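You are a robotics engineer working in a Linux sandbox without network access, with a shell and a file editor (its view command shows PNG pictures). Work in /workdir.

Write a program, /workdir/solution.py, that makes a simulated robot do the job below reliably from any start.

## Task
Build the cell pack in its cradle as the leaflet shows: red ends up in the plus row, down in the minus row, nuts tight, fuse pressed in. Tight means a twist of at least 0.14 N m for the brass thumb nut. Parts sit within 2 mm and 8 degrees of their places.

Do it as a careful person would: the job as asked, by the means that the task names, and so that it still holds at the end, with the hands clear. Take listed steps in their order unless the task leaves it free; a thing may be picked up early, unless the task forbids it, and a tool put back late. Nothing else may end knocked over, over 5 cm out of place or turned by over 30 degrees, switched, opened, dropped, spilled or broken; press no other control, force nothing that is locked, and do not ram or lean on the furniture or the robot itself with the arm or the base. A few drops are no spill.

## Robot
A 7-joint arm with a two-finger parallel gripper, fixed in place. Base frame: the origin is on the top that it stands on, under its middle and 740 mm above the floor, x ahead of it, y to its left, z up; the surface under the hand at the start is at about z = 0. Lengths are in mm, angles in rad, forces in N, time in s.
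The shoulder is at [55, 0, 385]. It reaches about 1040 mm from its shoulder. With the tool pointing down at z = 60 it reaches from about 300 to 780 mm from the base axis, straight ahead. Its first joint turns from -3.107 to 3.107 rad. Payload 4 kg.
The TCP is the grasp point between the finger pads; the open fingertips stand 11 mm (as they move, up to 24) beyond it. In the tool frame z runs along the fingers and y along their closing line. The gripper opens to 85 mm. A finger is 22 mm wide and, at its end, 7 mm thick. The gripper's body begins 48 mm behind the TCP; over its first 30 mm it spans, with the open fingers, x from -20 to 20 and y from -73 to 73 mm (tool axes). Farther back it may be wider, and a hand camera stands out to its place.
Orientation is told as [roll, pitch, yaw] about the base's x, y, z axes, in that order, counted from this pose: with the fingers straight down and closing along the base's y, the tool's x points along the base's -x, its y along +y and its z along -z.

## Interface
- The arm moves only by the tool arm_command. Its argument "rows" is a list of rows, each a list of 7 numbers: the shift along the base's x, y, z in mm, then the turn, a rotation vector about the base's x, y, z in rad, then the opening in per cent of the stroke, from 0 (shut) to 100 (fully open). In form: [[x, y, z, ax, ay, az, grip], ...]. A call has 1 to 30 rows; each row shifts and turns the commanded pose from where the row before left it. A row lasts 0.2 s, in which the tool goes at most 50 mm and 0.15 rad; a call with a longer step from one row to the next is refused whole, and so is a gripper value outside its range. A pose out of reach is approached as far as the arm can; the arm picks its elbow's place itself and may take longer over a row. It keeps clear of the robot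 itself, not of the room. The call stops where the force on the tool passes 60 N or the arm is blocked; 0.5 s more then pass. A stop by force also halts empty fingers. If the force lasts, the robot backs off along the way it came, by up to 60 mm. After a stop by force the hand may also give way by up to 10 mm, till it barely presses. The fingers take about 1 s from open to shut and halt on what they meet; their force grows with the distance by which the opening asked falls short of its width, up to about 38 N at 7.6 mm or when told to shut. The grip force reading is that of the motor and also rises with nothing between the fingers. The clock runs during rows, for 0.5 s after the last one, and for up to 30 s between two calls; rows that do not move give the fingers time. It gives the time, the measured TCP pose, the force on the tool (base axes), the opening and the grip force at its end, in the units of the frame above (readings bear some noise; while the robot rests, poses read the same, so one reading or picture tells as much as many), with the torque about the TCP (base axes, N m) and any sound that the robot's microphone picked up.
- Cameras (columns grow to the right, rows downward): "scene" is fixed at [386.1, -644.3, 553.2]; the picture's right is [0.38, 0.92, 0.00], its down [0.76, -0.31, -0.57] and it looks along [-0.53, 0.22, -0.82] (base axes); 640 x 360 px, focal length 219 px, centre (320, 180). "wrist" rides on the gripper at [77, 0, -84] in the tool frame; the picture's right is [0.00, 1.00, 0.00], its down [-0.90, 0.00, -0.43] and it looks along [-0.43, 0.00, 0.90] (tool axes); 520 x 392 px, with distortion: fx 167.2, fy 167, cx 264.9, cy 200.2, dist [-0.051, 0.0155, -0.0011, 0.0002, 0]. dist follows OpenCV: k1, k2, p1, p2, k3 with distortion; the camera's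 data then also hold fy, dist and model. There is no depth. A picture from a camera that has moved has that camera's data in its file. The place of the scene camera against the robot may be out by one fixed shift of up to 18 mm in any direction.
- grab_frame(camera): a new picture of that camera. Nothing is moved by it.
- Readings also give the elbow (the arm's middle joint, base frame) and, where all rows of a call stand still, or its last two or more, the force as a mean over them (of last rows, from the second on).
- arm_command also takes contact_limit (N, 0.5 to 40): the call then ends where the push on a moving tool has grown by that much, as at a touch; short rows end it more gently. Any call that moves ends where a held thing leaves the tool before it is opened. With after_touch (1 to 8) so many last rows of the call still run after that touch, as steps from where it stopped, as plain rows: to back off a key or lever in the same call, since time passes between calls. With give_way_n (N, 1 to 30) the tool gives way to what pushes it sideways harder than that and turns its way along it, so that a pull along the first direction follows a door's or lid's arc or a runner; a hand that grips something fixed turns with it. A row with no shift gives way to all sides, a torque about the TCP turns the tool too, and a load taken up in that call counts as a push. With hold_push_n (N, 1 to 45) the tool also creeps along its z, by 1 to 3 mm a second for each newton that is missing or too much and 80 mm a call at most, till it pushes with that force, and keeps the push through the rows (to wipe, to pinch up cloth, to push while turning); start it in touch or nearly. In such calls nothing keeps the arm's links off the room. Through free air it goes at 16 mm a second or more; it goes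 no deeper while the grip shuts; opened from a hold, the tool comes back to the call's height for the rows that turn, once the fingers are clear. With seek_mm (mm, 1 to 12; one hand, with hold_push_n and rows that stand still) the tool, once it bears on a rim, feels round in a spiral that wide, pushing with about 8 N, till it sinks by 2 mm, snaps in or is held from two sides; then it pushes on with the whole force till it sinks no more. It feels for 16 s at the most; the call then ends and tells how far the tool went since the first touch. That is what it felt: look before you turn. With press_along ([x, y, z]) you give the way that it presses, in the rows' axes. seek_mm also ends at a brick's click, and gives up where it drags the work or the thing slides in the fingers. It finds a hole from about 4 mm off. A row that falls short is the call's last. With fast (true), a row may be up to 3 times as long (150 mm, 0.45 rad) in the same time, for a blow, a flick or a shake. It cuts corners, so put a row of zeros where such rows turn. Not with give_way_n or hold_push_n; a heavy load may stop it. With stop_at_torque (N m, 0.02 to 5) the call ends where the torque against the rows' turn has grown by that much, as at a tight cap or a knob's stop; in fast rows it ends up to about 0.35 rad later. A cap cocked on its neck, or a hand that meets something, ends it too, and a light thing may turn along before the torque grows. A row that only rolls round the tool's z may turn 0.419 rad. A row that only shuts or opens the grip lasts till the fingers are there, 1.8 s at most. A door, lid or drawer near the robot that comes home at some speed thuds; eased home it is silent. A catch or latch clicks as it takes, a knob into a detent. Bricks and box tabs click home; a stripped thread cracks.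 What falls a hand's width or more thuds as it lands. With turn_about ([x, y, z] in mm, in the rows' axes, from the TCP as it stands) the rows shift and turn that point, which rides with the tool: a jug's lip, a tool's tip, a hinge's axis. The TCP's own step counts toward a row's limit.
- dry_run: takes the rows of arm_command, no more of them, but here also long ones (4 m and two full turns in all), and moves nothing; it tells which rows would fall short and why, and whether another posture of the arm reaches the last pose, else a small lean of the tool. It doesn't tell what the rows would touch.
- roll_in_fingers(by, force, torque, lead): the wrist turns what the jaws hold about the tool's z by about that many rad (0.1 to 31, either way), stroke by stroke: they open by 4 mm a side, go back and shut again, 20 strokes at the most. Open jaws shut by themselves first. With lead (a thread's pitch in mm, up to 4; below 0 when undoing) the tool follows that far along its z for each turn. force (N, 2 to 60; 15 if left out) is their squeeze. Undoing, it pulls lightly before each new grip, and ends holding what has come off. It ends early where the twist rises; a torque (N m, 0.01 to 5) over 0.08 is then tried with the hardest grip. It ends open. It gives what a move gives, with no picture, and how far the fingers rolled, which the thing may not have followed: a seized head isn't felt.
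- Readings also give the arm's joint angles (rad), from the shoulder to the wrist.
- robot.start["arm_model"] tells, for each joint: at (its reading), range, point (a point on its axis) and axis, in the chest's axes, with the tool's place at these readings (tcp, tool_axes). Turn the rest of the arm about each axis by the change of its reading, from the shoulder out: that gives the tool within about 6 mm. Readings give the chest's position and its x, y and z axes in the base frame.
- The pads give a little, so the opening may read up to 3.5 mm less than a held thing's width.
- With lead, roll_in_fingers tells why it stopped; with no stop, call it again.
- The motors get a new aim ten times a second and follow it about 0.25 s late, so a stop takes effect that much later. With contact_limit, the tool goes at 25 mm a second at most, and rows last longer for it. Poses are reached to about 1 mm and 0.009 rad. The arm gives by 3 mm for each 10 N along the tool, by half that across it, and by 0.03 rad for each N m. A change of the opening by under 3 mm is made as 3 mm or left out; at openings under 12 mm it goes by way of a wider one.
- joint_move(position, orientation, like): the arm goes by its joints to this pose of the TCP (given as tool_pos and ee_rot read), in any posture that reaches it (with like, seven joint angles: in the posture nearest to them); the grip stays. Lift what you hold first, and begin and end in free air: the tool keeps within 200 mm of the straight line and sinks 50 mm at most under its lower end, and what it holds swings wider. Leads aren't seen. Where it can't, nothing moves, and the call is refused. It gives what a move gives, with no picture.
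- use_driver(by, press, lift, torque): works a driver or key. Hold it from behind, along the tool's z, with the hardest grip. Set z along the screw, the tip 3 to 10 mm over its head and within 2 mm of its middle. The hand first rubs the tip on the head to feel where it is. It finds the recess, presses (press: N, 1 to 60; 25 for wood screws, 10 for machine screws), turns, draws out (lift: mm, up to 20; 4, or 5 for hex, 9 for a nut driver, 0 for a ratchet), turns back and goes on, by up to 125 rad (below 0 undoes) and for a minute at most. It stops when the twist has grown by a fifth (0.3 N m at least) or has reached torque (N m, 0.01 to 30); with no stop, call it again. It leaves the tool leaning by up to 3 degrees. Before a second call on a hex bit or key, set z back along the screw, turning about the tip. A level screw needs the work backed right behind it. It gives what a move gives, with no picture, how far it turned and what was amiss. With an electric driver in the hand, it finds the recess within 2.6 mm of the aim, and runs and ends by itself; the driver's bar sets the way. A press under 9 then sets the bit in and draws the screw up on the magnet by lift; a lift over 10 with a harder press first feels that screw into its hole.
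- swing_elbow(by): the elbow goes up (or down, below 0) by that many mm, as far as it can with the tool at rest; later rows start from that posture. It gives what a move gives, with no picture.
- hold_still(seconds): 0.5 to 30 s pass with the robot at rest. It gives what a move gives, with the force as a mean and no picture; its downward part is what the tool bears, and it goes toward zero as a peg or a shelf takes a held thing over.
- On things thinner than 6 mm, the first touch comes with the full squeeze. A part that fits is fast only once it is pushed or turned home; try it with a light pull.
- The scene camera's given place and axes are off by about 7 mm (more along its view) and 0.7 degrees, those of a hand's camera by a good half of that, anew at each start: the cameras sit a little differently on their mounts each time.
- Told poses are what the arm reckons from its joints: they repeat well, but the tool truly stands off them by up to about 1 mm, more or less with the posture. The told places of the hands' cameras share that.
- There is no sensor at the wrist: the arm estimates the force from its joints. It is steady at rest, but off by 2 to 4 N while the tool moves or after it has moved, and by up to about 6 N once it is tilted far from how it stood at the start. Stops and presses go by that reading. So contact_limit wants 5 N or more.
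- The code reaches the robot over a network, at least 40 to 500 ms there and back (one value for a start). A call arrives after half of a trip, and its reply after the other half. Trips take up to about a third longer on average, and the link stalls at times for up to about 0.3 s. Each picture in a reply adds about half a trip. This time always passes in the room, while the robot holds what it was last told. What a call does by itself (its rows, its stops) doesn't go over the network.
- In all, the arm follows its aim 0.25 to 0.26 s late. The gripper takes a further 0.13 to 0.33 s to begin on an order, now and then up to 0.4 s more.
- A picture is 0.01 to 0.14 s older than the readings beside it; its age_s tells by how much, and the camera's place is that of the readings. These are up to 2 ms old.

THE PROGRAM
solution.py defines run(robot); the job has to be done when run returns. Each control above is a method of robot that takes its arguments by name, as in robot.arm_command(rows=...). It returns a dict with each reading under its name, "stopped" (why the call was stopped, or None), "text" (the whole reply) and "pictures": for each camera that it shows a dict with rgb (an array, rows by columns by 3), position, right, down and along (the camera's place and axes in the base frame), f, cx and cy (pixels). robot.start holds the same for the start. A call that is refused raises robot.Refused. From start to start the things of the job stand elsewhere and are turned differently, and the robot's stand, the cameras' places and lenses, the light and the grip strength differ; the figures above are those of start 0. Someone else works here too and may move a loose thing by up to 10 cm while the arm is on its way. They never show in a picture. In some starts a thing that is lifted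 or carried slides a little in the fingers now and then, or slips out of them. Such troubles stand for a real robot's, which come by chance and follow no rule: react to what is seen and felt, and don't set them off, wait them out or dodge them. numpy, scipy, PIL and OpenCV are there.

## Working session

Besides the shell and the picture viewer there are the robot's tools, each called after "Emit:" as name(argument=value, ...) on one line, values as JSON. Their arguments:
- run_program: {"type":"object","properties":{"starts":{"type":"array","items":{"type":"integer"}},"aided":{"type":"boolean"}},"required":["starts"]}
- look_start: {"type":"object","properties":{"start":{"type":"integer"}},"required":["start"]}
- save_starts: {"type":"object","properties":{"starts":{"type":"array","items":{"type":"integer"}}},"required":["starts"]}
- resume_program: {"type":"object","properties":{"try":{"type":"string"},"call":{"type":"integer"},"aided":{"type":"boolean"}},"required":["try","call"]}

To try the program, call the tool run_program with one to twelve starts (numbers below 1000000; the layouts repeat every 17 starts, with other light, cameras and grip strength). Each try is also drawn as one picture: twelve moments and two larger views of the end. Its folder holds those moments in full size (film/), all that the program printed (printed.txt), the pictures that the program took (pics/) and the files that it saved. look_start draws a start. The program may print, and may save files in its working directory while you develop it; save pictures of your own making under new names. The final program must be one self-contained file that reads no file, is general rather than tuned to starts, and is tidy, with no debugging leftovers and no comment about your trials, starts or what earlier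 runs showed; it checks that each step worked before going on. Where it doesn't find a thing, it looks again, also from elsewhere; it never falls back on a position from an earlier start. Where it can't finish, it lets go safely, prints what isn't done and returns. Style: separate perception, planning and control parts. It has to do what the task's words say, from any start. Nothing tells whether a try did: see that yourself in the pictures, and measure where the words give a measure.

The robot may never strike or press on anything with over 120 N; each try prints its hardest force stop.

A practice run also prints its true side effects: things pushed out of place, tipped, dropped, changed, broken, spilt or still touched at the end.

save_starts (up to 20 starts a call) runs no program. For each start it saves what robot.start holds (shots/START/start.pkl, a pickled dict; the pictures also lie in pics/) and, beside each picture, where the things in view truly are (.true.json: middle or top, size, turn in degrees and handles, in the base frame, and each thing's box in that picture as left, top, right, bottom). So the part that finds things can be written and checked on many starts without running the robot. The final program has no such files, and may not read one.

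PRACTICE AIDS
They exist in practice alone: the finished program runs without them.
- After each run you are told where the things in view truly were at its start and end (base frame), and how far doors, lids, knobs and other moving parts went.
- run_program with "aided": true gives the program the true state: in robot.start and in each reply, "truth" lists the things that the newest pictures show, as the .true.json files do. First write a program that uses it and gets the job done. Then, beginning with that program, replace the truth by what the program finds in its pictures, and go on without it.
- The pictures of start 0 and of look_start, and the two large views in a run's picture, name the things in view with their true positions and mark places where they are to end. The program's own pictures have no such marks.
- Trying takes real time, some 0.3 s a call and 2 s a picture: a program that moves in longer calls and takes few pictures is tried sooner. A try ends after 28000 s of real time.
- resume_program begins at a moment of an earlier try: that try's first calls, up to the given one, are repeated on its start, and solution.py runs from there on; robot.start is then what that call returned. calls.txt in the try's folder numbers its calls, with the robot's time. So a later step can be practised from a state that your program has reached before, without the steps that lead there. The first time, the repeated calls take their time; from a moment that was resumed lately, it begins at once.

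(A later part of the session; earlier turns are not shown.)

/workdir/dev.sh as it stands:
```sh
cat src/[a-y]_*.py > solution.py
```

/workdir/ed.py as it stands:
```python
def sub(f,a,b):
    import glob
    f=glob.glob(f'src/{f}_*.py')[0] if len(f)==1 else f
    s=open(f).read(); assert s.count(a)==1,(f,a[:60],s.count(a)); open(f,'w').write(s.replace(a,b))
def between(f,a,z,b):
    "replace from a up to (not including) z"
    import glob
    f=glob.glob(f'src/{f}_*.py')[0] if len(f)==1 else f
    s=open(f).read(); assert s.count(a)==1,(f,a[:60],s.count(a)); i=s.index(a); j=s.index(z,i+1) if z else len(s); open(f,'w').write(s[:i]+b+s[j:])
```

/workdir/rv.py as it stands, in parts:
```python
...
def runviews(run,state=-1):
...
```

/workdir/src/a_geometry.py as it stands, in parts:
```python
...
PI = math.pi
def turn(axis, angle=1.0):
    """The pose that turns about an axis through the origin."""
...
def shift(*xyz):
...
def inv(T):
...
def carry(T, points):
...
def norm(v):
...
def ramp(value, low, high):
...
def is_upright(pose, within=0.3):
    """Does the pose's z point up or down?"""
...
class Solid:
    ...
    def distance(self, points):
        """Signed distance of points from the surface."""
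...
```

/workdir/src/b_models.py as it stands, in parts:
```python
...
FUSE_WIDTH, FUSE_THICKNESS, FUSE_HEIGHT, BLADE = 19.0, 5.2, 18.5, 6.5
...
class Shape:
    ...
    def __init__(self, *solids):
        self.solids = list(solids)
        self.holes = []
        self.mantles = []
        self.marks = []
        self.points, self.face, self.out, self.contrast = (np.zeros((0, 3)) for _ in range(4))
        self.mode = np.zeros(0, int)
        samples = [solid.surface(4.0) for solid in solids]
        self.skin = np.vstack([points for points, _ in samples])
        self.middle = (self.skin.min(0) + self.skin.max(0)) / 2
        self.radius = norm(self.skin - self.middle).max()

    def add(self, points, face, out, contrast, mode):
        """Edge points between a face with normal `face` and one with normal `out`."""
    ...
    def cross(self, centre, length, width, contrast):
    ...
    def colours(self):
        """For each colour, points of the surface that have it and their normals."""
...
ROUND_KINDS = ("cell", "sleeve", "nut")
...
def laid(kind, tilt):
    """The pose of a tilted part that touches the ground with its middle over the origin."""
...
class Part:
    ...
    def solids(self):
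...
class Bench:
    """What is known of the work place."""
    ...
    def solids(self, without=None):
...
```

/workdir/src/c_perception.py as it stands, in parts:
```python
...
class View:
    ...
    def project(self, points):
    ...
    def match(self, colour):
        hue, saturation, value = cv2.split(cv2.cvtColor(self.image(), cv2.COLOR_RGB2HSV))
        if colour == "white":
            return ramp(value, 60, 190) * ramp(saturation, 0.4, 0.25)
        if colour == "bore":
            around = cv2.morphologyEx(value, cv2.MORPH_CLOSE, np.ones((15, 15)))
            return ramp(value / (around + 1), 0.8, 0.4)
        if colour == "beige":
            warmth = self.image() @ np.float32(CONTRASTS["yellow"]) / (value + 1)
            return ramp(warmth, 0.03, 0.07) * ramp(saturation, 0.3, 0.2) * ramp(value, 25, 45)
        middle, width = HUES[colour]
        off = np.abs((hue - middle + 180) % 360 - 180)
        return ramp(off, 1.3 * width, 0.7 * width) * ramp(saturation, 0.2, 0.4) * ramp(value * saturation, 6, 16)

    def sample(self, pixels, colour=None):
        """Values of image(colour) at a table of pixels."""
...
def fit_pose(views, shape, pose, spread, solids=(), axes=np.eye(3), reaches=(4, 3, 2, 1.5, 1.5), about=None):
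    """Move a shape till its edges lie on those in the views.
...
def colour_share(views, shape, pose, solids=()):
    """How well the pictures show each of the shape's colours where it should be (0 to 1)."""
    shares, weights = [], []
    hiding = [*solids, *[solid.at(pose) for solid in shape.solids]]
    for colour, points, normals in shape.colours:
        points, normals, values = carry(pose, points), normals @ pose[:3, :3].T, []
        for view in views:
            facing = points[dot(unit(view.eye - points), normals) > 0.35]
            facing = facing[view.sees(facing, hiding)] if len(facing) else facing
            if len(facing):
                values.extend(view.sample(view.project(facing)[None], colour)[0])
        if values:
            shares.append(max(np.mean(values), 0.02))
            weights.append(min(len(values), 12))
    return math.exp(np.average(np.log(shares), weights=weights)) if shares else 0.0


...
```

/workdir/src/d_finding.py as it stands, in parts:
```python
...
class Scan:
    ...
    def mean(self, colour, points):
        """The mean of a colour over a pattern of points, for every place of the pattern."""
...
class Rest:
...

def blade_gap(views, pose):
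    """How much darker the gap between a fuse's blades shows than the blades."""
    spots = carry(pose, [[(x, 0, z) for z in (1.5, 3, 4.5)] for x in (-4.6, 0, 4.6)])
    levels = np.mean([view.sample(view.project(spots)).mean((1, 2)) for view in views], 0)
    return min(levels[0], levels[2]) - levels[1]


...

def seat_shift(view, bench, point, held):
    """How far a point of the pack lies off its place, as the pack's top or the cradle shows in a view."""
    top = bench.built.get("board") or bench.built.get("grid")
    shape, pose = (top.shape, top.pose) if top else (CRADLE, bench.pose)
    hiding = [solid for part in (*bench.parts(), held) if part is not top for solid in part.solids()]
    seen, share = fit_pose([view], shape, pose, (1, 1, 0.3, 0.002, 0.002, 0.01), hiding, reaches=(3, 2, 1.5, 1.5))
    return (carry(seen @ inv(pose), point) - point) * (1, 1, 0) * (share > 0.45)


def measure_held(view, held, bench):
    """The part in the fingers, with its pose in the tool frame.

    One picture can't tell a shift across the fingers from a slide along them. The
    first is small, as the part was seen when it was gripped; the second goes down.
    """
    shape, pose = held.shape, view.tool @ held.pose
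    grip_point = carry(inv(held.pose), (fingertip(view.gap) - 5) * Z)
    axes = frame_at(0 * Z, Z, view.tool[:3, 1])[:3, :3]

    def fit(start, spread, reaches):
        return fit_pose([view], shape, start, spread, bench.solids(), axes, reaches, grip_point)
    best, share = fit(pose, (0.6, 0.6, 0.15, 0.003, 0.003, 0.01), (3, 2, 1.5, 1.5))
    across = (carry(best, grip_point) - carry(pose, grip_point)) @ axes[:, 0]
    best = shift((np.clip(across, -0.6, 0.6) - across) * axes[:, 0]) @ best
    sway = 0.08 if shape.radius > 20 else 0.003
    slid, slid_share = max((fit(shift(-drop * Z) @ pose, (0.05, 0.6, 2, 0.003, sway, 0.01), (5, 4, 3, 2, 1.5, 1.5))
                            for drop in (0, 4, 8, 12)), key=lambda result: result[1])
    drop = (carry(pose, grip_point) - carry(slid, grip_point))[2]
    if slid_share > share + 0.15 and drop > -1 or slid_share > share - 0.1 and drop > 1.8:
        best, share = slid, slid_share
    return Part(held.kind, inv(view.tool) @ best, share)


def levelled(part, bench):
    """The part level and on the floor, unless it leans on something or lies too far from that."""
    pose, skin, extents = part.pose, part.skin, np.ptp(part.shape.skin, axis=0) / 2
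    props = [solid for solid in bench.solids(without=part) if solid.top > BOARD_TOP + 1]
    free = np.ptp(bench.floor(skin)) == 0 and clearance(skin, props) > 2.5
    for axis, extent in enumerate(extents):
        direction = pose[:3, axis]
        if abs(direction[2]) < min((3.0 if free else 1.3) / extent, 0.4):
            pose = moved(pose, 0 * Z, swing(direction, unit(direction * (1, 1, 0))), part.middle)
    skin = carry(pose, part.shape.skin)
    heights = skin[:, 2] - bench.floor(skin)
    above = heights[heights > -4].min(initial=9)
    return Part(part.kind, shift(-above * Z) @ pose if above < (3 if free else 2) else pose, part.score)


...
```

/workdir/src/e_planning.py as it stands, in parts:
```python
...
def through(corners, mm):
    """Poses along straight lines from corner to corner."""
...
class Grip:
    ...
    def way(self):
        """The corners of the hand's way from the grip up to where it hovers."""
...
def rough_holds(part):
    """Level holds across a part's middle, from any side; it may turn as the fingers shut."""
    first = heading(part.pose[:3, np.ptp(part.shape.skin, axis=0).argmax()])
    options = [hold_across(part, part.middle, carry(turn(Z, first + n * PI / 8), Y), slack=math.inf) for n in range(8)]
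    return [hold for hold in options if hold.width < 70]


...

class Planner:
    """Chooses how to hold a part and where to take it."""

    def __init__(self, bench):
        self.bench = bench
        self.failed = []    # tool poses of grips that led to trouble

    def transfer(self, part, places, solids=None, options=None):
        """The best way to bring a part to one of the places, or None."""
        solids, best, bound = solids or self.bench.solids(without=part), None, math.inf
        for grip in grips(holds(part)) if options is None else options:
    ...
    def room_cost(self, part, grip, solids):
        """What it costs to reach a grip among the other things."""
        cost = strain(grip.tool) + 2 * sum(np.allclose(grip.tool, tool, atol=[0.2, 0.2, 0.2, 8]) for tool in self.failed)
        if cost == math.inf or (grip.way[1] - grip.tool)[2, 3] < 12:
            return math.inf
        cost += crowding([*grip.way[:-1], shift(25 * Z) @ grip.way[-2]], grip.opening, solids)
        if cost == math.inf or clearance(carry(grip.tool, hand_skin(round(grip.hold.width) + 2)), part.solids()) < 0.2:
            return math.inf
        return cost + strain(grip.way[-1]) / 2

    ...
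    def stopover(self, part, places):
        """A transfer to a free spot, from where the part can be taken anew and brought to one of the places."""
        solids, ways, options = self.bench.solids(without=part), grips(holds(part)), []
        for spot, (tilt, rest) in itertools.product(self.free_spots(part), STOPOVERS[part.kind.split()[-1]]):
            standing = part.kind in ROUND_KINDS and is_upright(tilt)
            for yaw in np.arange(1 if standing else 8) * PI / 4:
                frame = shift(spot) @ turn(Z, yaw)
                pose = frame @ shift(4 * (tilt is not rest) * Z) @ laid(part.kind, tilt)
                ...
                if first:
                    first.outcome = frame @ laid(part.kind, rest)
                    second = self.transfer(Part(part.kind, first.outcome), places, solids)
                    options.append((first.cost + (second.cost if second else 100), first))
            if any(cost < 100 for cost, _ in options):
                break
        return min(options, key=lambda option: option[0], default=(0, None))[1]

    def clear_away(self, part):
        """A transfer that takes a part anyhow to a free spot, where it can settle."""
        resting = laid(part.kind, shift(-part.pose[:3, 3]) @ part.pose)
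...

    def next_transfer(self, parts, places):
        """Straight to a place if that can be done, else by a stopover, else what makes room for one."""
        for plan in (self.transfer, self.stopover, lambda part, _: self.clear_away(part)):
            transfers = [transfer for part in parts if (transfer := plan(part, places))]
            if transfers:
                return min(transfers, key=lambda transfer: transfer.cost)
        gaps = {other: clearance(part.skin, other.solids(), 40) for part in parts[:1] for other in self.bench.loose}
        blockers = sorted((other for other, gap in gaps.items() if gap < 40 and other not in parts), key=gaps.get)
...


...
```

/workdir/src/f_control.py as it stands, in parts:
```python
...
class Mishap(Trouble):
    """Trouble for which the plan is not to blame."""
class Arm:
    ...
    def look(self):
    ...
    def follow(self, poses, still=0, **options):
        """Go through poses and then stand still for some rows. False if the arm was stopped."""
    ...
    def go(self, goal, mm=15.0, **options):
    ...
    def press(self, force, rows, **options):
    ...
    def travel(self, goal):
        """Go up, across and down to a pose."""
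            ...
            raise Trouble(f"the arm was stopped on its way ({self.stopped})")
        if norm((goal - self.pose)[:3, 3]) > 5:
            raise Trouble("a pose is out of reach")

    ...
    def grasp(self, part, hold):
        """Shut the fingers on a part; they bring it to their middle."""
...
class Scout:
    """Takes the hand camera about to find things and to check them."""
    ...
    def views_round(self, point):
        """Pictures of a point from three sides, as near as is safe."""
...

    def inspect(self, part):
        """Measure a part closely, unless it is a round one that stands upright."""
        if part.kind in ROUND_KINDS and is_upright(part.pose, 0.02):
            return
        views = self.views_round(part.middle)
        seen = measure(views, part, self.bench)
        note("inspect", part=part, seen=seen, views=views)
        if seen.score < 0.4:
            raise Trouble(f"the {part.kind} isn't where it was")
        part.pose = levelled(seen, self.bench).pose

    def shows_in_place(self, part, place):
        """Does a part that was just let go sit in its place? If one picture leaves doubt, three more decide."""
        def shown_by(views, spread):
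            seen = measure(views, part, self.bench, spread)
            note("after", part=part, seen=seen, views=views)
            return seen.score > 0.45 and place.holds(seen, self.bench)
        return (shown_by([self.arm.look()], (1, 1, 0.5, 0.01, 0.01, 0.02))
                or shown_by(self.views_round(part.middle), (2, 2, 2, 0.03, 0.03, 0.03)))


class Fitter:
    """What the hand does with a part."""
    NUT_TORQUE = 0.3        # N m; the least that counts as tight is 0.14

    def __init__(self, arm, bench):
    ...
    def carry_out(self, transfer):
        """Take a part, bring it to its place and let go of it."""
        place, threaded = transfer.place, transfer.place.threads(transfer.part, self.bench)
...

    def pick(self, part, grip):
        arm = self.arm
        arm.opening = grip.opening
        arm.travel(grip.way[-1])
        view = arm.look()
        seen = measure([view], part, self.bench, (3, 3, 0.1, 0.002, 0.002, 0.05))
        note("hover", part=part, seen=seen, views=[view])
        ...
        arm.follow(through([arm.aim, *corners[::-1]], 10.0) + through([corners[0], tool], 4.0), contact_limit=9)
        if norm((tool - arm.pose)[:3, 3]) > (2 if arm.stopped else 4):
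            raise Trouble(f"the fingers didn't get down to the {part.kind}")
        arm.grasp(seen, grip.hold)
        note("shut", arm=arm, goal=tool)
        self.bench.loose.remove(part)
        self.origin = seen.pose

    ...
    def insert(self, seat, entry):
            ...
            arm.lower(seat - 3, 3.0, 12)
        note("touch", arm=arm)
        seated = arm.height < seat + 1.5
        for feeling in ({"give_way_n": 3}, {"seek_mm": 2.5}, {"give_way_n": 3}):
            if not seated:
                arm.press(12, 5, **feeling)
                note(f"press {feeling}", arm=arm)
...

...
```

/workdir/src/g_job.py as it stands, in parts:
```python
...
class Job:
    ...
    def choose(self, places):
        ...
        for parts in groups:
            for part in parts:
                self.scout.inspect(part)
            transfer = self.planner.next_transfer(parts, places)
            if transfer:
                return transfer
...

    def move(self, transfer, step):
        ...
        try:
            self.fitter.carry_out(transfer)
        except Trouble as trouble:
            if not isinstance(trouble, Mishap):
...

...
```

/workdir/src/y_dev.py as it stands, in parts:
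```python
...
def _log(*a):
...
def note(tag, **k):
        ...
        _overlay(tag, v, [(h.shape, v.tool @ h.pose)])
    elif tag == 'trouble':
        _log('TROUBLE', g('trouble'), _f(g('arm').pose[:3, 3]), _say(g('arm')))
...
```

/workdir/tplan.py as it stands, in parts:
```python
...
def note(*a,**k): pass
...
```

View /workdir/v/a.png

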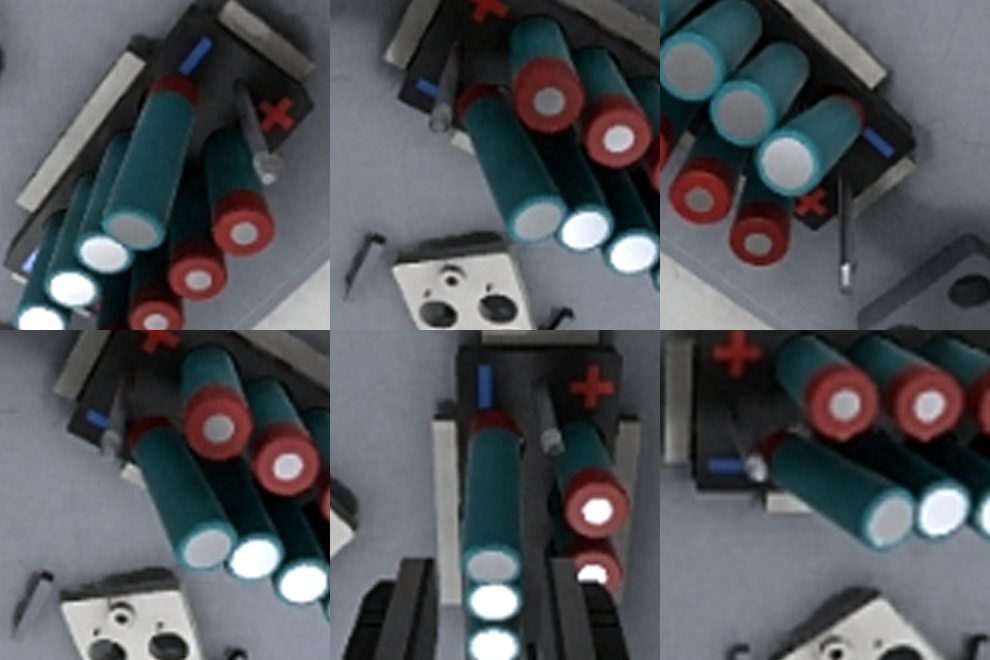

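```bash
cd /workdir && cp -r src src_v2 && cat > p1.py <<'E'
from ed import *
# glare
sub('c','''        if colour == "bore":
''','''        if colour == "glare":
            return ramp(self.raw.max(-1), 235, 250)
        if colour == "bore":
''')
sub('c','''                values.extend(view.sample(view.project(facing)[None], colour)[0])
''','''                pixels = view.project(facing)[None]
                values.extend(np.maximum(view.sample(pixels, colour), 0.5 * view.sample(pixels, "glare"))[0])
''')
between('d','def blade_gap(','def seat_shift(','''def blade_contrast(views, pose):
    """How much the brightness varies across the place of each of a fuse's blades."""
    spots = carry(pose, [[(x, 0, z) for z in (1.5, 3, 4.5)] for x in range(-8, 9)])
    changes = [np.abs(np.diff(view.sample(view.project(spots)).mean((1, 2)))) for view in views]
    return sum(change.reshape(2, -1).sum(1).min() for change in changes)


def measure(views, part, bench, spread=None):
    """The part as it fits the views best, with a score (0 to 1) for its edges and colours."""
    shape, tilt = part.shape, min(0.15, part.shape.radius / 200)
    near = [solid for solid in bench.solids(without=part) if solid.distance(part.middle) < 250]
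    pose, edges = fit_pose(views, shape, part.pose, spread or (4, 4, 4, tilt, tilt, 0.15), near,
                           reaches=(5, 4, 3, 2, 1.5, 1.5))
    if part.kind == "fuse" and not spread:
        other_way = pose @ shift((BLADE + FUSE_HEIGHT) * Z) @ turn(Y, PI)
        pose = max(pose, other_way, key=lambda way: blade_contrast(views, way))
    return Part(part.kind, pose, math.sqrt(edges * colour_share(views, shape, pose, near)))


def search(views, part, bench, spread=None):
    """Like measure, for a part that may be a finger's width off its pose."""
    others = Bench(bench.pose, [other for other in bench.loose if other is not part], bench.built)
    offsets = [8 * X, -8 * X, 8 * Y, -8 * Y]
    if not spread:
        offsets += [length * part.pose[:3, part.shape.long_axis] for length in (-14, -7, 7, 14)]
    here, *beside = (measure(views, Part(part.kind, shift(offset) @ part.pose), others, spread)
                     for offset in (0 * Z, *offsets))
    best = max(beside, key=lambda fit: fit.score)
    return best if best.score > here.score + 0.04 else here


''')
sub('b','''        self.radius = norm(self.skin - self.middle).max()
''','''        self.radius = norm(self.skin - self.middle).max()
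        self.long_axis = np.ptp(self.skin, axis=0).argmax()
''')
sub('e','part.pose[:3, np.ptp(part.shape.skin, axis=0).argmax()]','part.pose[:3, part.shape.long_axis]')
between('d','    best, share = fit(pose, (0.6','def levelled(','''    best, _ = fit(pose, (0.6, 0.6, 0.15, 0.003, 0.003, 0.01), (3, 2, 1.5, 1.5))
    across = (carry(best, grip_point) - carry(pose, grip_point)) @ axes[:, 0]
    best = shift((np.clip(across, -0.8, 0.8) - across) * axes[:, 0]) @ best
    _, share = fit(best, np.zeros(6), (1.5,))
    sway = 0.08 if shape.radius > 20 else 0.003
    slid, slid_share = max((fit(shift(-drop * Z) @ pose, (0.05, 0.6, 2, 0.003, sway, 0.01), (5, 4, 3, 2, 1.5, 1.5))
                            for drop in (0, 4, 8, 12)), key=lambda result: result[1])
    note("slide", share=share, slid=slid_share, drop=(carry(pose, grip_point) - carry(slid, grip_point))[2])
    if slid_share > share + 0.15 and (carry(pose, grip_point) - carry(slid, grip_point))[2] > -1:
        best, share = slid, slid_share
    return Part(held.kind, inv(view.tool) @ best, share)


''')
# planner
sub('e','2 * sum(np.allclose','5 * sum(np.allclose')
between('e','                    first.outcome = frame @ laid','    def clear_away(','''                    first.outcome = frame @ laid(part.kind, rest)
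                    second = self.transfer(Part(part.kind, first.outcome), places, solids)
                    first.cost += 2 + (second.cost if second else 100)
                    options.append(first)
            if any(option.cost < 100 for option in options):
                break
        return cheapest(options)

''')
between('e','        for plan in (self.transfer, self.stopover','        gaps = {other','''        direct = cheapest(self.transfer(part, places) for part in parts)
        if direct and direct.cost < self.FAIR_COST:
            return direct
        transfer = (cheapest([direct, *(self.stopover(part, places) for part in parts)])
                    or cheapest(map(self.clear_away, parts)))
        if transfer:
            return transfer
''')
sub('e','''class Planner:
    """Chooses how to hold a part and where to take it."""
''','''def cheapest(transfers):
    return min(filter(None, transfers), key=lambda transfer: transfer.cost, default=None)


class Planner:
    """Chooses how to hold a part and where to take it."""
    FAIR_COST = 9.0     # above this a stopover may be the safer way
''')
sub('e','"""Straight to a place if that can be done, else by a stopover, else what makes room for one."""','"""Straight to a place if that goes well, else by a stopover, else what makes room for one."""')
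# control
sub('f','''        if norm((goal - self.pose)[:3, 3]) > 5:
            raise''','''        if norm((goal - self.pose)[:3, 3]) > 4:
            self.go(goal)
        if norm((goal - self.pose)[:3, 3]) > 5:
            raise''')
between('f','    def inspect(self, part):','    def shows_in_place(','''    def inspect(self, part):
        """Measure a part closely."""
        views = self.views_round(part.middle)
        seen = search(views, part, self.bench)
        note("inspect", part=part, seen=seen, views=views)
        if seen.score < 0.4:
            raise Mishap(f"the {part.kind} isn't where it was")
        part.pose, part.score = levelled(seen, self.bench).pose, seen.score

    def hover(self, part, grip):
        """Bring the hand over a grip and make sure that the part is still there."""
        arm, planned = self.arm, part.middle
        arm.opening = grip.opening
        arm.travel(grip.way[-1])
        view = arm.look()
        seen = search([view], part, self.bench, (3, 3, 0.1, 0.002, 0.002, 0.05))
        note("hover", part=part, seen=seen, views=[view])
        if seen.score < 0.4 or norm(seen.middle - planned) > 2.5:
            self.inspect(part)
            if norm(part.middle - planned) > 2.5:
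                raise Mishap(f"the {part.kind} isn't where it was")
            arm.opening = grip.opening
            arm.travel(grip.way[-1])

''')
between('f','        arm.opening = grip.opening\n        arm.travel(grip.way[-1])\n        view = arm.look()\n        seen = measure(','        if norm((tool - arm.pose)','''        tool, *corners = grip.way[:-1]
        arm.follow(through([arm.aim, *corners[::-1]], 10.0) + through([corners[0], tool], 4.0), contact_limit=9)
''')
sub('f','arm.grasp(seen, grip.hold)','arm.grasp(part, grip.hold)')
sub('f','self.origin = seen.pose','self.origin = part.pose')
sub('f','''        """Take a part, bring it to its place and let go of it."""''','''        """Take the part under the hand, bring it to its place and let go of it."""''')
sub('f','''        note("touch", arm=arm)
        arm.press(6, 6)
''','''        note("touch", arm=arm)
        if arm.height < seat + 2.5:     # the blades met neither the holder nor its springs
            return False
        arm.press(6, 6)
''')
sub('g','''            for part in parts:
                self.scout.inspect(part)
''','''            for part in parts:
                if not (part.kind in ROUND_KINDS and is_upright(part.pose, 0.02) and part.score > 0.55):
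                    self.scout.inspect(part)
''')
sub('g','''            self.fitter.carry_out(transfer)
''','''            self.scout.hover(transfer.part, transfer.grip)
            self.fitter.carry_out(transfer)
''')
sub('y',"    elif tag == 'trouble':","    elif tag == 'slide':\n        _log('slide %.2f -> %.2f drop %.1f' % (g('share'), g('slid'), g('drop')))\n    elif tag == 'trouble':")
E
python p1.py && cat tplan.py && cat > s4.py <<'E'
# replay hover / inspect / hand measurements of the aided runs
from rv import *
import re
def true(v,p):
    T=[t for t in v.truth or [] if p.kind.split()[-1] in t['name'].split()[-1]]
    return min(T,key=lambda t:norm(t['centre']-p.middle)) if T else None
for run in ('019_start0','019_start3','019_start15'):
    cam,V,b,S=runviews(run); d=glob.glob(f'runs/{run}')[0]
    for f in sorted(glob.glob(d+'/ov*_hover.png')):
        n=int(f[-14:-10]); st=[s for s in S if s['call']<n][-1]; v=V[n]
        b=Bench(st['pose'],[Part(*p) for p in st['loose']],{k:Part(*p) for k,p in st['built'].items()})
        p=min(b.loose,key=lambda p:norm(np.cross(p.middle-v.tool[:3,3],Z))+100*(p.kind.split()[-1] not in st['name']))
        s=search([v],p,b,(3,3,.1,.002,.002,.05)); 
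        if s.score<0.55 or norm(s.middle-p.middle)>2: print(run,n,p.kind,'%.2f'%s.score,np.round(s.middle-p.middle,1))
cam,V,b,S=runviews('019_start15'); st=[s for s in S if s['call']<174][-1]
b=Bench(st['pose'],[Part(*p) for p in st['loose']],{k:Part(*p) for k,p in st['built'].items()})
p=[p for p in b.loose if p.kind=='cell'][0]; t=time.time(); s=search([V[170],V[172],V[174]],p,b); print(s.middle,s.pose[:3,2],s.score,time.time()-t)
E
python s4.py
```

```text
from ov import *
import pickle
def note(*a,**k): pass
def simulate(b,verbose=False):
    P=Planner(b); out=[]
    for places in STEPS:
        places=list(places); n=0
        while places:
            tr=None; n+=1
            for parts in parts_for(places,b):
                tr=P.next_transfer(parts,places)
                if tr: break
            if not tr or n>8:
                out.append(places[0].kind+':NONE'); pl=places.pop(0); b.built[pl.name]=Part(pl.kind,pl.targets(b)[0]); b.loose.remove([p for p in b.loose if p.kind==pl.kind][0]); continue
            b.loose.remove(tr.part); a=np.degrees([angle_between(tr.grip.tool[:3,2],-Z),angle_between(tr.release[:3,2],-Z)])
            out.append(('' if tr.place.name else 'STAGE-')+tr.part.kind[0]+'%.1f'%tr.cost+('(%d/%d)'%tuple(a.round()) if a.max()>3 else ''))
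            if tr.place.name: b.built[tr.place.name]=Part(tr.part.kind,tr.target); places.remove(tr.place)
            else: b.loose.append(Part(tr.part.kind,tr.target if tr.outcome is None else tr.outcome))
    return out
if __name__=='__main__':
  for s in map(int,sys.argv[1:]):
    cam,vs,b=quick(s); b.loose=[levelled(Part(*p),b) for p in pickle.load(open(f'v/parts{s}.pkl','rb'))]
    t=time.time(); out=simulate(b)
    print(s,' '.join(out),'%.0fs'%(time.time()-t),flush=True)
019_start0 142 cell 0.70 [ 2.6 -0.1 -0. ]
019_start0 242 cell 0.87 [-0.9 -3.4 -0. ]
019_start3 200 sleeve 0.83 [ 0.2 -7.2 -0. ]
019_start3 314 minus bar 0.50 [-1.1 -0.4  0. ]
019_start3 339 minus bar 0.51 [-0.7 -0.5  0. ]
019_start3 364 minus bar 0.51 [-1.5 -0.   0. ]
019_start3 406 minus bar 0.50 [-0.6 -0.4  0. ]
019_start3 431 minus bar 0.51 [-0.9 -0.2  0. ]
019_start3 456 minus bar 0.51 [-0.8 -0.3  0. ]
019_start15 36 cell 0.85 [-0.3  3.3 -0. ]
019_start15 176 cell 0.81 [-10.7  -0.3   0. ]
019_start15 299 plus bar 0.87 [-1.6 -1.8  0. ]
019_start15 348 plus bar 0.86 [-2.2 -1.6 -0. ]
[409.62484435 270.65138542  57.53300172] [ 0.31213779 -0.00378281 -0.95002931] 0.8291238723749735 0.3669469356536865
```

```bash
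cd /workdir && (python tplan.py 0 2 7 8 & python tplan.py 10 13 15 16; wait) && sh dev.sh
```

```text
0 c0.1 c0.1 c0.8(8/8) c1.4(8/8) c0.9 c1.0 c1.0 c1.1 s1.1 s3.7(25/25) g6.2(27/25) p2.0 m2.1(5/0) b1.2 n0.9 n0.9 STAGE-f13.6(10/10) f7.7(50/40) 50s
10 c0.1 c0.2 c0.9(8/8) c1.0(8/8) c1.0 c1.0 c1.8(8/8) c1.8(8/8) s1.0 s1.1 g1.6(7/0) p2.4 m2.1 b1.3 n0.7 n0.7 STAGE-f16.1(16/40) f7.3(50/40) 61s
2 c0.1 c0.1 c0.3 c0.9 c1.0 c1.0 c1.1 c1.1 s1.0 s1.1 g0.9 p2.0 m2.2 b1.3 n0.7 n0.7 STAGE-f16.7(30/30) f7.4(50/40) 52s
13 c0.1 c0.1 c0.3 c1.7(8/8) c1.0 c1.0 c1.1 c1.1 s1.0 s1.4 g1.2 p2.1 m2.1 b1.3 n0.7 n0.8 STAGE-f12.6(19/0) f7.4(50/40) 51s
15 c7.1(50/40) c0.1 c0.3 c0.3 c1.0 c1.0 c1.8(8/8) c1.8(8/8) s1.0 s3.4(25/25) g2.5(7/0) STAGE-p11.1(0/67) p2.1 m2.0 b1.3 n0.7 n0.7 f7.4(50/40) 45s
7 c0.1 c0.2 c0.3 c0.6 c1.0 c1.0 c1.8(8/8) c1.8(8/8) s1.0 s1.7(8/8) g1.3(6/0) p2.3 m2.2(14/0) b1.3 n0.9 n0.9 f9.5(0/90) 56s
16 c0.1 c0.1 c0.3 c0.4 c1.0 c1.0 c1.1 c1.1 s1.0 STAGE-s7.7(30/51) s1.0 g2.6(11/0) p3.2 m3.1 b1.2 n0.7 STAGE-n3.9(8/8) n0.7 f6.4(34/40) 36s
8 c0.1 c0.1 c0.3 c0.3 c1.0 c1.0 c1.0 c1.1 s1.8(8/8) s2.4(8/8) g0.8 STAGE-p10.6(0/67) p2.2 m2.4(21/0) b1.2 n0.7 n1.4 f10.4(30/60) 52s
```

Emit:
run_program(starts=[19,25,33,27,30,31])

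```text
start 19: the program ran to its end; ended at 941 s after 291 calls; force stops 0; side effects: none; picture: runs/020_start19/film.png
truly, at the start (base frame, mm): pack cell middle [320.0, 132.0, 33.0], turned 178.0 degrees; pack cell middle [244.0, 251.0, 43.0], turned 0.0 degrees; pack cell middle [286.0, 209.0, 43.0], turned 0.0 degrees; pack cell middle [239.0, 290.0, 43.0], turned 77.0 degrees; pack cell middle [574.0, 209.0, 43.0], turned 0.0 degrees; pack cell middle [650.0, 280.0, 43.0], turned -71.0 degrees; pack cell middle [419.0, 183.0, 43.0], turned -33.0 degrees; pack cell middle [616.0, 251.0, 43.0], turned 0.0 degrees; spacer sleeve middle [321.0, 225.0, 32.0], turned 14.0 degrees; bus bar middle [240.0, 330.0, 25.0], turned 5.0 degrees; spacer sleeve middle [650.0, 193.0, 32.0], turned 151.0 degrees; bus bar middle [268.0, 434.0, 18.0], turned -27.0 degrees; cell grid middle [425.0, 375.0, 23.0], turned 3.0 degrees; protection board middle [605.0, 385.0, 23.0], turned -5.0 degrees; brass thumb nut middle [540.0, 329.0, 15.0], turned -85.0 degrees; brass thumb nut middle [645.0, 315.0, 15.0], turned 0.0 degrees
truly, at the end (base frame, mm): pack cell middle [442.0, 270.0, 49.0], turned -50.0 degrees; pack cell middle [396.0, 271.0, 49.0], turned -44.0 degrees; pack cell middle [420.0, 270.0, 49.0], turned -32.0 degrees; pack cell middle [465.0, 270.0, 49.0], turned -30.0 degrees; spacer sleeve middle [372.0, 256.0, 50.0], turned -26.0 degrees; spacer sleeve middle [489.0, 255.0, 50.0], turned 137.0 degrees; bus bar middle [431.0, 270.0, 89.0], turned 179.0 degrees; cell grid middle [431.0, 255.0, 78.0], turned -1.0 degrees; protection board middle [431.0, 255.0, 90.0], turned -1.0 degrees; brass thumb nut middle [372.0, 256.0,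 92.0], turned -158.0 degrees; brass thumb nut middle [488.0, 254.0, 92.0], turned -68.0 degrees; blade fuse middle [431.0, 255.0, 98.0], turned 0.0 degrees; cell holder middle [430.0, 255.0, 53.0], turned -1.0 degrees; cell pack work board middle [430.0, 305.0, 13.0], turned 0.0 degrees; cell pack leaflet middle [430.0, 572.0, 133.0], turned 0.0 degrees; yellow small plug middle [49.0, 206.0, 9.0], turned 180.0 degrees
The cell pack is built.

start 25: the program ran to its end; ended at 1141 s after 341 calls; force stops 0; side effects: none; picture: runs/020_start25/film.png
truly, at the start (base frame, mm): pack cell middle [427.0, 145.0, 33.0], turned -56.0 degrees; pack cell middle [244.0, 251.0, 43.0], turned 0.0 degrees; pack cell middle [286.0, 209.0, 43.0], turned 0.0 degrees; pack cell middle [326.0, 262.0, 43.0], turned 111.0 degrees; pack cell middle [574.0, 209.0, 43.0], turned 0.0 degrees; pack cell middle [704.0, 137.0, 33.0], turned 76.0 degrees; pack cell middle [615.0, 123.0, 33.0], turned -128.0 degrees; pack cell middle [616.0, 251.0, 43.0], turned 0.0 degrees; spacer sleeve middle [230.0, 168.0, 32.0], turned -147.0 degrees; bus bar middle [225.0, 305.0, 16.0], turned 12.0 degrees; spacer sleeve middle [769.0, 198.0, 32.0], turned -30.0 degrees; bus bar middle [271.0, 395.0, 22.0], turned -175.0 degrees; cell grid middle [425.0, 375.0, 23.0], turned 3.0 degrees; protection board middle [605.0, 385.0, 23.0], turned -5.0 degrees; brass thumb nut middle [454.0, 310.0, 15.0], turned -152.0 degrees; brass thumb nut middle [526.0, 306.0, 15.0], turned 61.0 degrees
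truly, at the end (base frame, mm): pack cell middle [441.0, 270.0, 49.0], turned -58.0 degrees; pack cell middle [396.0, 270.0, 49.0], turned -40.0 degrees; pack cell middle [465.0, 270.0, 49.0], turned -29.0 degrees; pack cell middle [418.0, 270.0, 49.0], turned -19.0 degrees; spacer sleeve middle [488.0, 255.0, 50.0], turned 161.0 degrees; bus bar middle [430.0, 240.0, 89.0], turned 0.0 degrees; spacer sleeve middle [372.0, 255.0, 50.0], turned -46.0 degrees; bus bar middle [430.0, 269.0, 89.0], turned 180.0 degrees; cell grid middle [430.0, 255.0, 78.0], turned 0.0 degrees; protection board middle [430.0, 255.0, 90.0], turned 0.0 degrees; brass thumb nut middle [372.0, 255.0, 92.0], turned 67.0 degrees; brass thumb nut middle [488.0, 255.0, 92.0], turned -22.0 degrees; blade fuse middle [429.0, 255.0, 98.0], turned 1.0 degrees; cell holder middle [430.0, 255.0, 53.0], turned 0.0 degrees; cell pack work board middle [430.0, 305.0, 13.0], turned 0.0 degrees; cell pack leaflet middle [415.0, 573.0, 133.0], turned 0.0 degrees
Looking again: the plus bar slipped out of the fingers.
The cell pack is built.

start 33: the program ran to its end; ended at 1294 s after 434 calls; force stops 0; side effects: none; picture: runs/020_start33/film.png
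truly, at the start (base frame, mm): pack cell middle [321.0, 170.0, 43.0], turned -49.0 degrees; pack cell middle [244.0, 251.0, 43.0], turned 0.0 degrees; pack cell middle [286.0, 209.0, 43.0], turned 0.0 degrees; pack cell middle [145.0, 286.0, 43.0], turned -137.0 degrees; pack cell middle [574.0, 209.0, 43.0], turned 0.0 degrees; pack cell middle [670.0, 182.0, 43.0], turned -179.0 degrees; pack cell middle [598.0, 159.0, 43.0], turned -163.0 degrees; pack cell middle [616.0, 251.0, 43.0], turned 0.0 degrees; spacer sleeve middle [277.0, 133.0, 11.0], turned 147.0 degrees; bus bar middle [238.0, 356.0, 18.0], turned 170.0 degrees; spacer sleeve middle [535.0, 268.0, 32.0], turned -156.0 degrees; bus bar middle [227.0, 409.0, 18.0], turned 161.0 degrees; cell grid middle [388.0, 372.0, 21.0], turned 103.0 degrees; protection board middle [605.0, 385.0, 23.0], turned -5.0 degrees; brass thumb nut middle [635.0, 449.0, 15.0], turned 173.0 degrees; brass thumb nut middle [515.0, 310.0, 15.0], turned -69.0 degrees
truly, at the end (base frame, mm): pack cell middle [441.0, 240.0, 49.0], turned -81.0 degrees; pack cell middle [418.0, 240.0, 49.0], turned 146.0 degrees; pack cell middle [464.0, 240.0, 49.0], turned 169.0 degrees; pack cell middle [396.0, 241.0, 49.0], turned -178.0 degrees; bus bar middle [430.0, 240.0, 89.0], turned 179.0 degrees; spacer sleeve middle [372.0, 256.0, 50.0], turned 173.0 degrees; bus bar middle [430.0, 271.0, 89.0], turned 180.0 degrees; cell grid middle [430.0, 255.0, 78.0], turned -1.0 degrees; protection board middle [430.0, 255.0, 90.0], turned -1.0 degrees; brass thumb nut middle [372.0, 256.0, 92.0], turned 75.0 degrees; brass thumb nut middle [488.0, 254.0, 92.0], turned -150.0 degrees; blade fuse middle [430.0, 255.0, 98.0], turned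 -180.0 degrees; cell holder middle [430.0, 255.0, 53.0], turned -1.0 degrees; cell pack work board middle [430.0, 305.0, 13.0], turned 0.0 degrees; cell pack leaflet middle [430.0, 572.0, 133.0], turned 0.0 degrees; yellow small plug middle [49.0, 206.0, 9.0], turned 180.0 degrees
Looking again: the cell slipped out of the fingers.
Looking again: the grid isn't where it was.
Looking again: the minus bar slipped out of the fingers.
The cell pack is built.

start 27: the program ran to its end; ended at 1107 s after 343 calls; force stops 0; side effects: none; picture: runs/020_start27/film.png
truly, at the start (base frame, mm): pack cell middle [319.0, 109.0, 33.0], turned -60.0 degrees; pack cell middle [194.0, 251.0, 43.0], turned 0.0 degrees; pack cell middle [236.0, 209.0, 43.0], turned 0.0 degrees; pack cell middle [236.0, 251.0, 43.0], turned 0.0 degrees; pack cell middle [524.0, 209.0, 43.0], turned 0.0 degrees; pack cell middle [711.0, 313.0, 43.0], turned -171.0 degrees; pack cell middle [380.0, 167.0, 43.0], turned -145.0 degrees; pack cell middle [566.0, 251.0, 43.0], turned 0.0 degrees; spacer sleeve middle [452.0, 177.0, 32.0], turned 63.0 degrees; bus bar middle [185.0, 301.0, 18.0], turned -173.0 degrees; spacer sleeve middle [608.0, 273.0, 32.0], turned 119.0 degrees; bus bar middle [242.0, 412.0, 18.0], turned -60.0 degrees; cell grid middle [380.0, 405.0, 22.0], turned 30.0 degrees; protection board middle [555.0, 385.0, 23.0], turned -5.0 degrees; brass thumb nut middle [540.0, 315.0, 15.0], turned 0.0 degrees; brass thumb nut middle [595.0, 315.0, 15.0], turned 0.0 degrees
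truly, at the end (base frame, mm): pack cell middle [369.0, 271.0, 49.0], turned -63.0 degrees; pack cell middle [415.0, 270.0, 49.0], turned -57.0 degrees; pack cell middle [392.0, 270.0, 49.0], turned -29.0 degrees; pack cell middle [346.0, 271.0, 49.0], turned -29.0 degrees; bus bar middle [380.0, 240.0, 89.0], turned 179.0 degrees; spacer sleeve middle [322.0, 255.0, 50.0], turned 88.0 degrees; bus bar middle [381.0, 271.0, 89.0], turned 179.0 degrees; cell grid middle [380.0, 255.0, 78.0], turned -1.0 degrees; protection board middle [380.0, 255.0, 90.0], turned 0.0 degrees; brass thumb nut middle [322.0, 256.0, 92.0], turned -79.0 degrees; brass thumb nut middle [438.0, 255.0, 92.0], turned -70.0 degrees; blade fuse middle [381.0, 255.0, 98.0], turned 179.0 degrees; cell holder middle [380.0, 255.0, 53.0], turned 0.0 degrees; cell pack work board middle [380.0, 305.0, 13.0], turned 0.0 degrees; cell pack leaflet middle [380.0, 572.0, 133.0], turned 0.0 degrees; yellow small plug middle [-1.0, 206.0, 9.0], turned 180.0 degrees
Looking again: the fingers didn't get the fuse.
The cell pack is built.

start 30: the program ran to its end; ended at 1068 s after 324 calls; force stops 0; side effects: none; picture: runs/020_start30/film.png
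truly, at the start (base frame, mm): pack cell middle [518.0, 199.0, 43.0], turned -99.0 degrees; pack cell middle [244.0, 251.0, 43.0], turned 0.0 degrees; pack cell middle [286.0, 209.0, 43.0], turned 0.0 degrees; pack cell middle [132.0, 313.0, 43.0], turned -9.0 degrees; pack cell middle [574.0, 209.0, 43.0], turned 0.0 degrees; pack cell middle [774.0, 208.0, 43.0], turned 128.0 degrees; pack cell middle [420.0, 156.0, 43.0], turned -172.0 degrees; pack cell middle [616.0, 251.0, 43.0], turned 0.0 degrees; spacer sleeve middle [368.0, 201.0, 32.0], turned 82.0 degrees; bus bar middle [240.0, 330.0, 25.0], turned 5.0 degrees; spacer sleeve middle [726.0, 196.0, 32.0], turned 128.0 degrees; bus bar middle [246.0, 425.0, 18.0], turned -168.0 degrees; cell grid middle [429.0, 394.0, 20.0], turned 130.0 degrees; protection board middle [605.0, 385.0, 23.0], turned -5.0 degrees; brass thumb nut middle [578.0, 445.0, 15.0], turned 159.0 degrees; brass thumb nut middle [647.0, 299.0, 15.0], turned -177.0 degrees
truly, at the end (base frame, mm): pack cell middle [442.0, 271.0, 49.0], turned -49.0 degrees; pack cell middle [396.0, 271.0, 49.0], turned -46.0 degrees; pack cell middle [465.0, 270.0, 49.0], turned -27.0 degrees; pack cell middle [419.0, 271.0, 49.0], turned -20.0 degrees; bus bar middle [431.0, 271.0, 89.0], turned 180.0 degrees; cell grid middle [430.0, 256.0, 78.0], turned 0.0 degrees; protection board middle [431.0, 256.0, 90.0], turned 0.0 degrees; brass thumb nut middle [372.0, 256.0, 92.0], turned 111.0 degrees; brass thumb nut middle [488.0, 255.0, 92.0], turned 111.0 degrees; blade fuse middle [431.0, 256.0, 98.0], turned -179.0 degrees; cell holder middle [430.0, 255.0, 53.0], turned 0.0 degrees; cell pack work board middle [430.0, 305.0, 13.0], turned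 0.0 degrees; cell pack leaflet middle [410.0, 580.0, 133.0], turned 1.0 degrees
The cell pack is built.

start 31: the program ran to its end; ended at 1124 s after 315 calls; force stops 0; side effects: none; picture: runs/020_start31/film.png
truly, at the start (base frame, mm): pack cell middle [294.0, -51.0, 43.0], turned -156.0 degrees; pack cell middle [244.0, 111.0, 43.0], turned -45.0 degrees; pack cell middle [244.0, 52.0, 43.0], turned -45.0 degrees; pack cell middle [184.0, 209.0, 43.0], turned -63.0 degrees; pack cell middle [448.0, -152.0, 43.0], turned -45.0 degrees; pack cell middle [548.0, -276.0, 43.0], turned 80.0 degrees; pack cell middle [392.0, -198.0, 33.0], turned 91.0 degrees; pack cell middle [507.0, -152.0, 43.0], turned -45.0 degrees; spacer sleeve middle [250.0, 9.0, 32.0], turned -138.0 degrees; bus bar middle [338.0, 132.0, 18.0], turned 46.0 degrees; spacer sleeve middle [617.0, -218.0, 32.0], turned 23.0 degrees; bus bar middle [342.0, 237.0, 22.0], turned -72.0 degrees; cell grid middle [447.0, 105.0, 22.0], turned 167.0 degrees; protection board middle [594.0, -50.0, 23.0], turned -50.0 degrees; brass thumb nut middle [501.0, 4.0, 15.0], turned 57.0 degrees; brass thumb nut middle [581.0, -124.0, 15.0], turned -132.0 degrees
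truly, at the end (base frame, mm): pack cell middle [381.0, 1.0, 49.0], turned -119.0 degrees; pack cell middle [414.0, -32.0, 49.0], turned -106.0 degrees; pack cell middle [365.0, 18.0, 49.0], turned -70.0 degrees; pack cell middle [397.0, -15.0, 49.0], turned -68.0 degrees; spacer sleeve middle [338.0, 24.0, 50.0], turned 157.0 degrees; bus bar middle [368.0, -28.0, 89.0], turned -45.0 degrees; spacer sleeve middle [419.0, -58.0, 50.0], turned -10.0 degrees; bus bar middle [390.0, -7.0, 89.0], turned 135.0 degrees; cell grid middle [379.0, -17.0, 78.0], turned 134.0 degrees; protection board middle [379.0, -18.0, 90.0], turned -46.0 degrees; brass thumb nut middle [338.0, 24.0, 92.0], turned 10.0 degrees; brass thumb nut middle [419.0, -59.0, 92.0], turned 159.0 degrees; blade fuse middle [379.0, -18.0, 98.0], turned -46.0 degrees; cell holder middle [378.0, -18.0, 53.0], turned -46.0 degrees; cell pack work board middle [414.0, 18.0, 13.0], turned -45.0 degrees; cell pack leaflet middle [602.0, 206.0, 133.0], turned -45.0 degrees
The cell pack is built.
```

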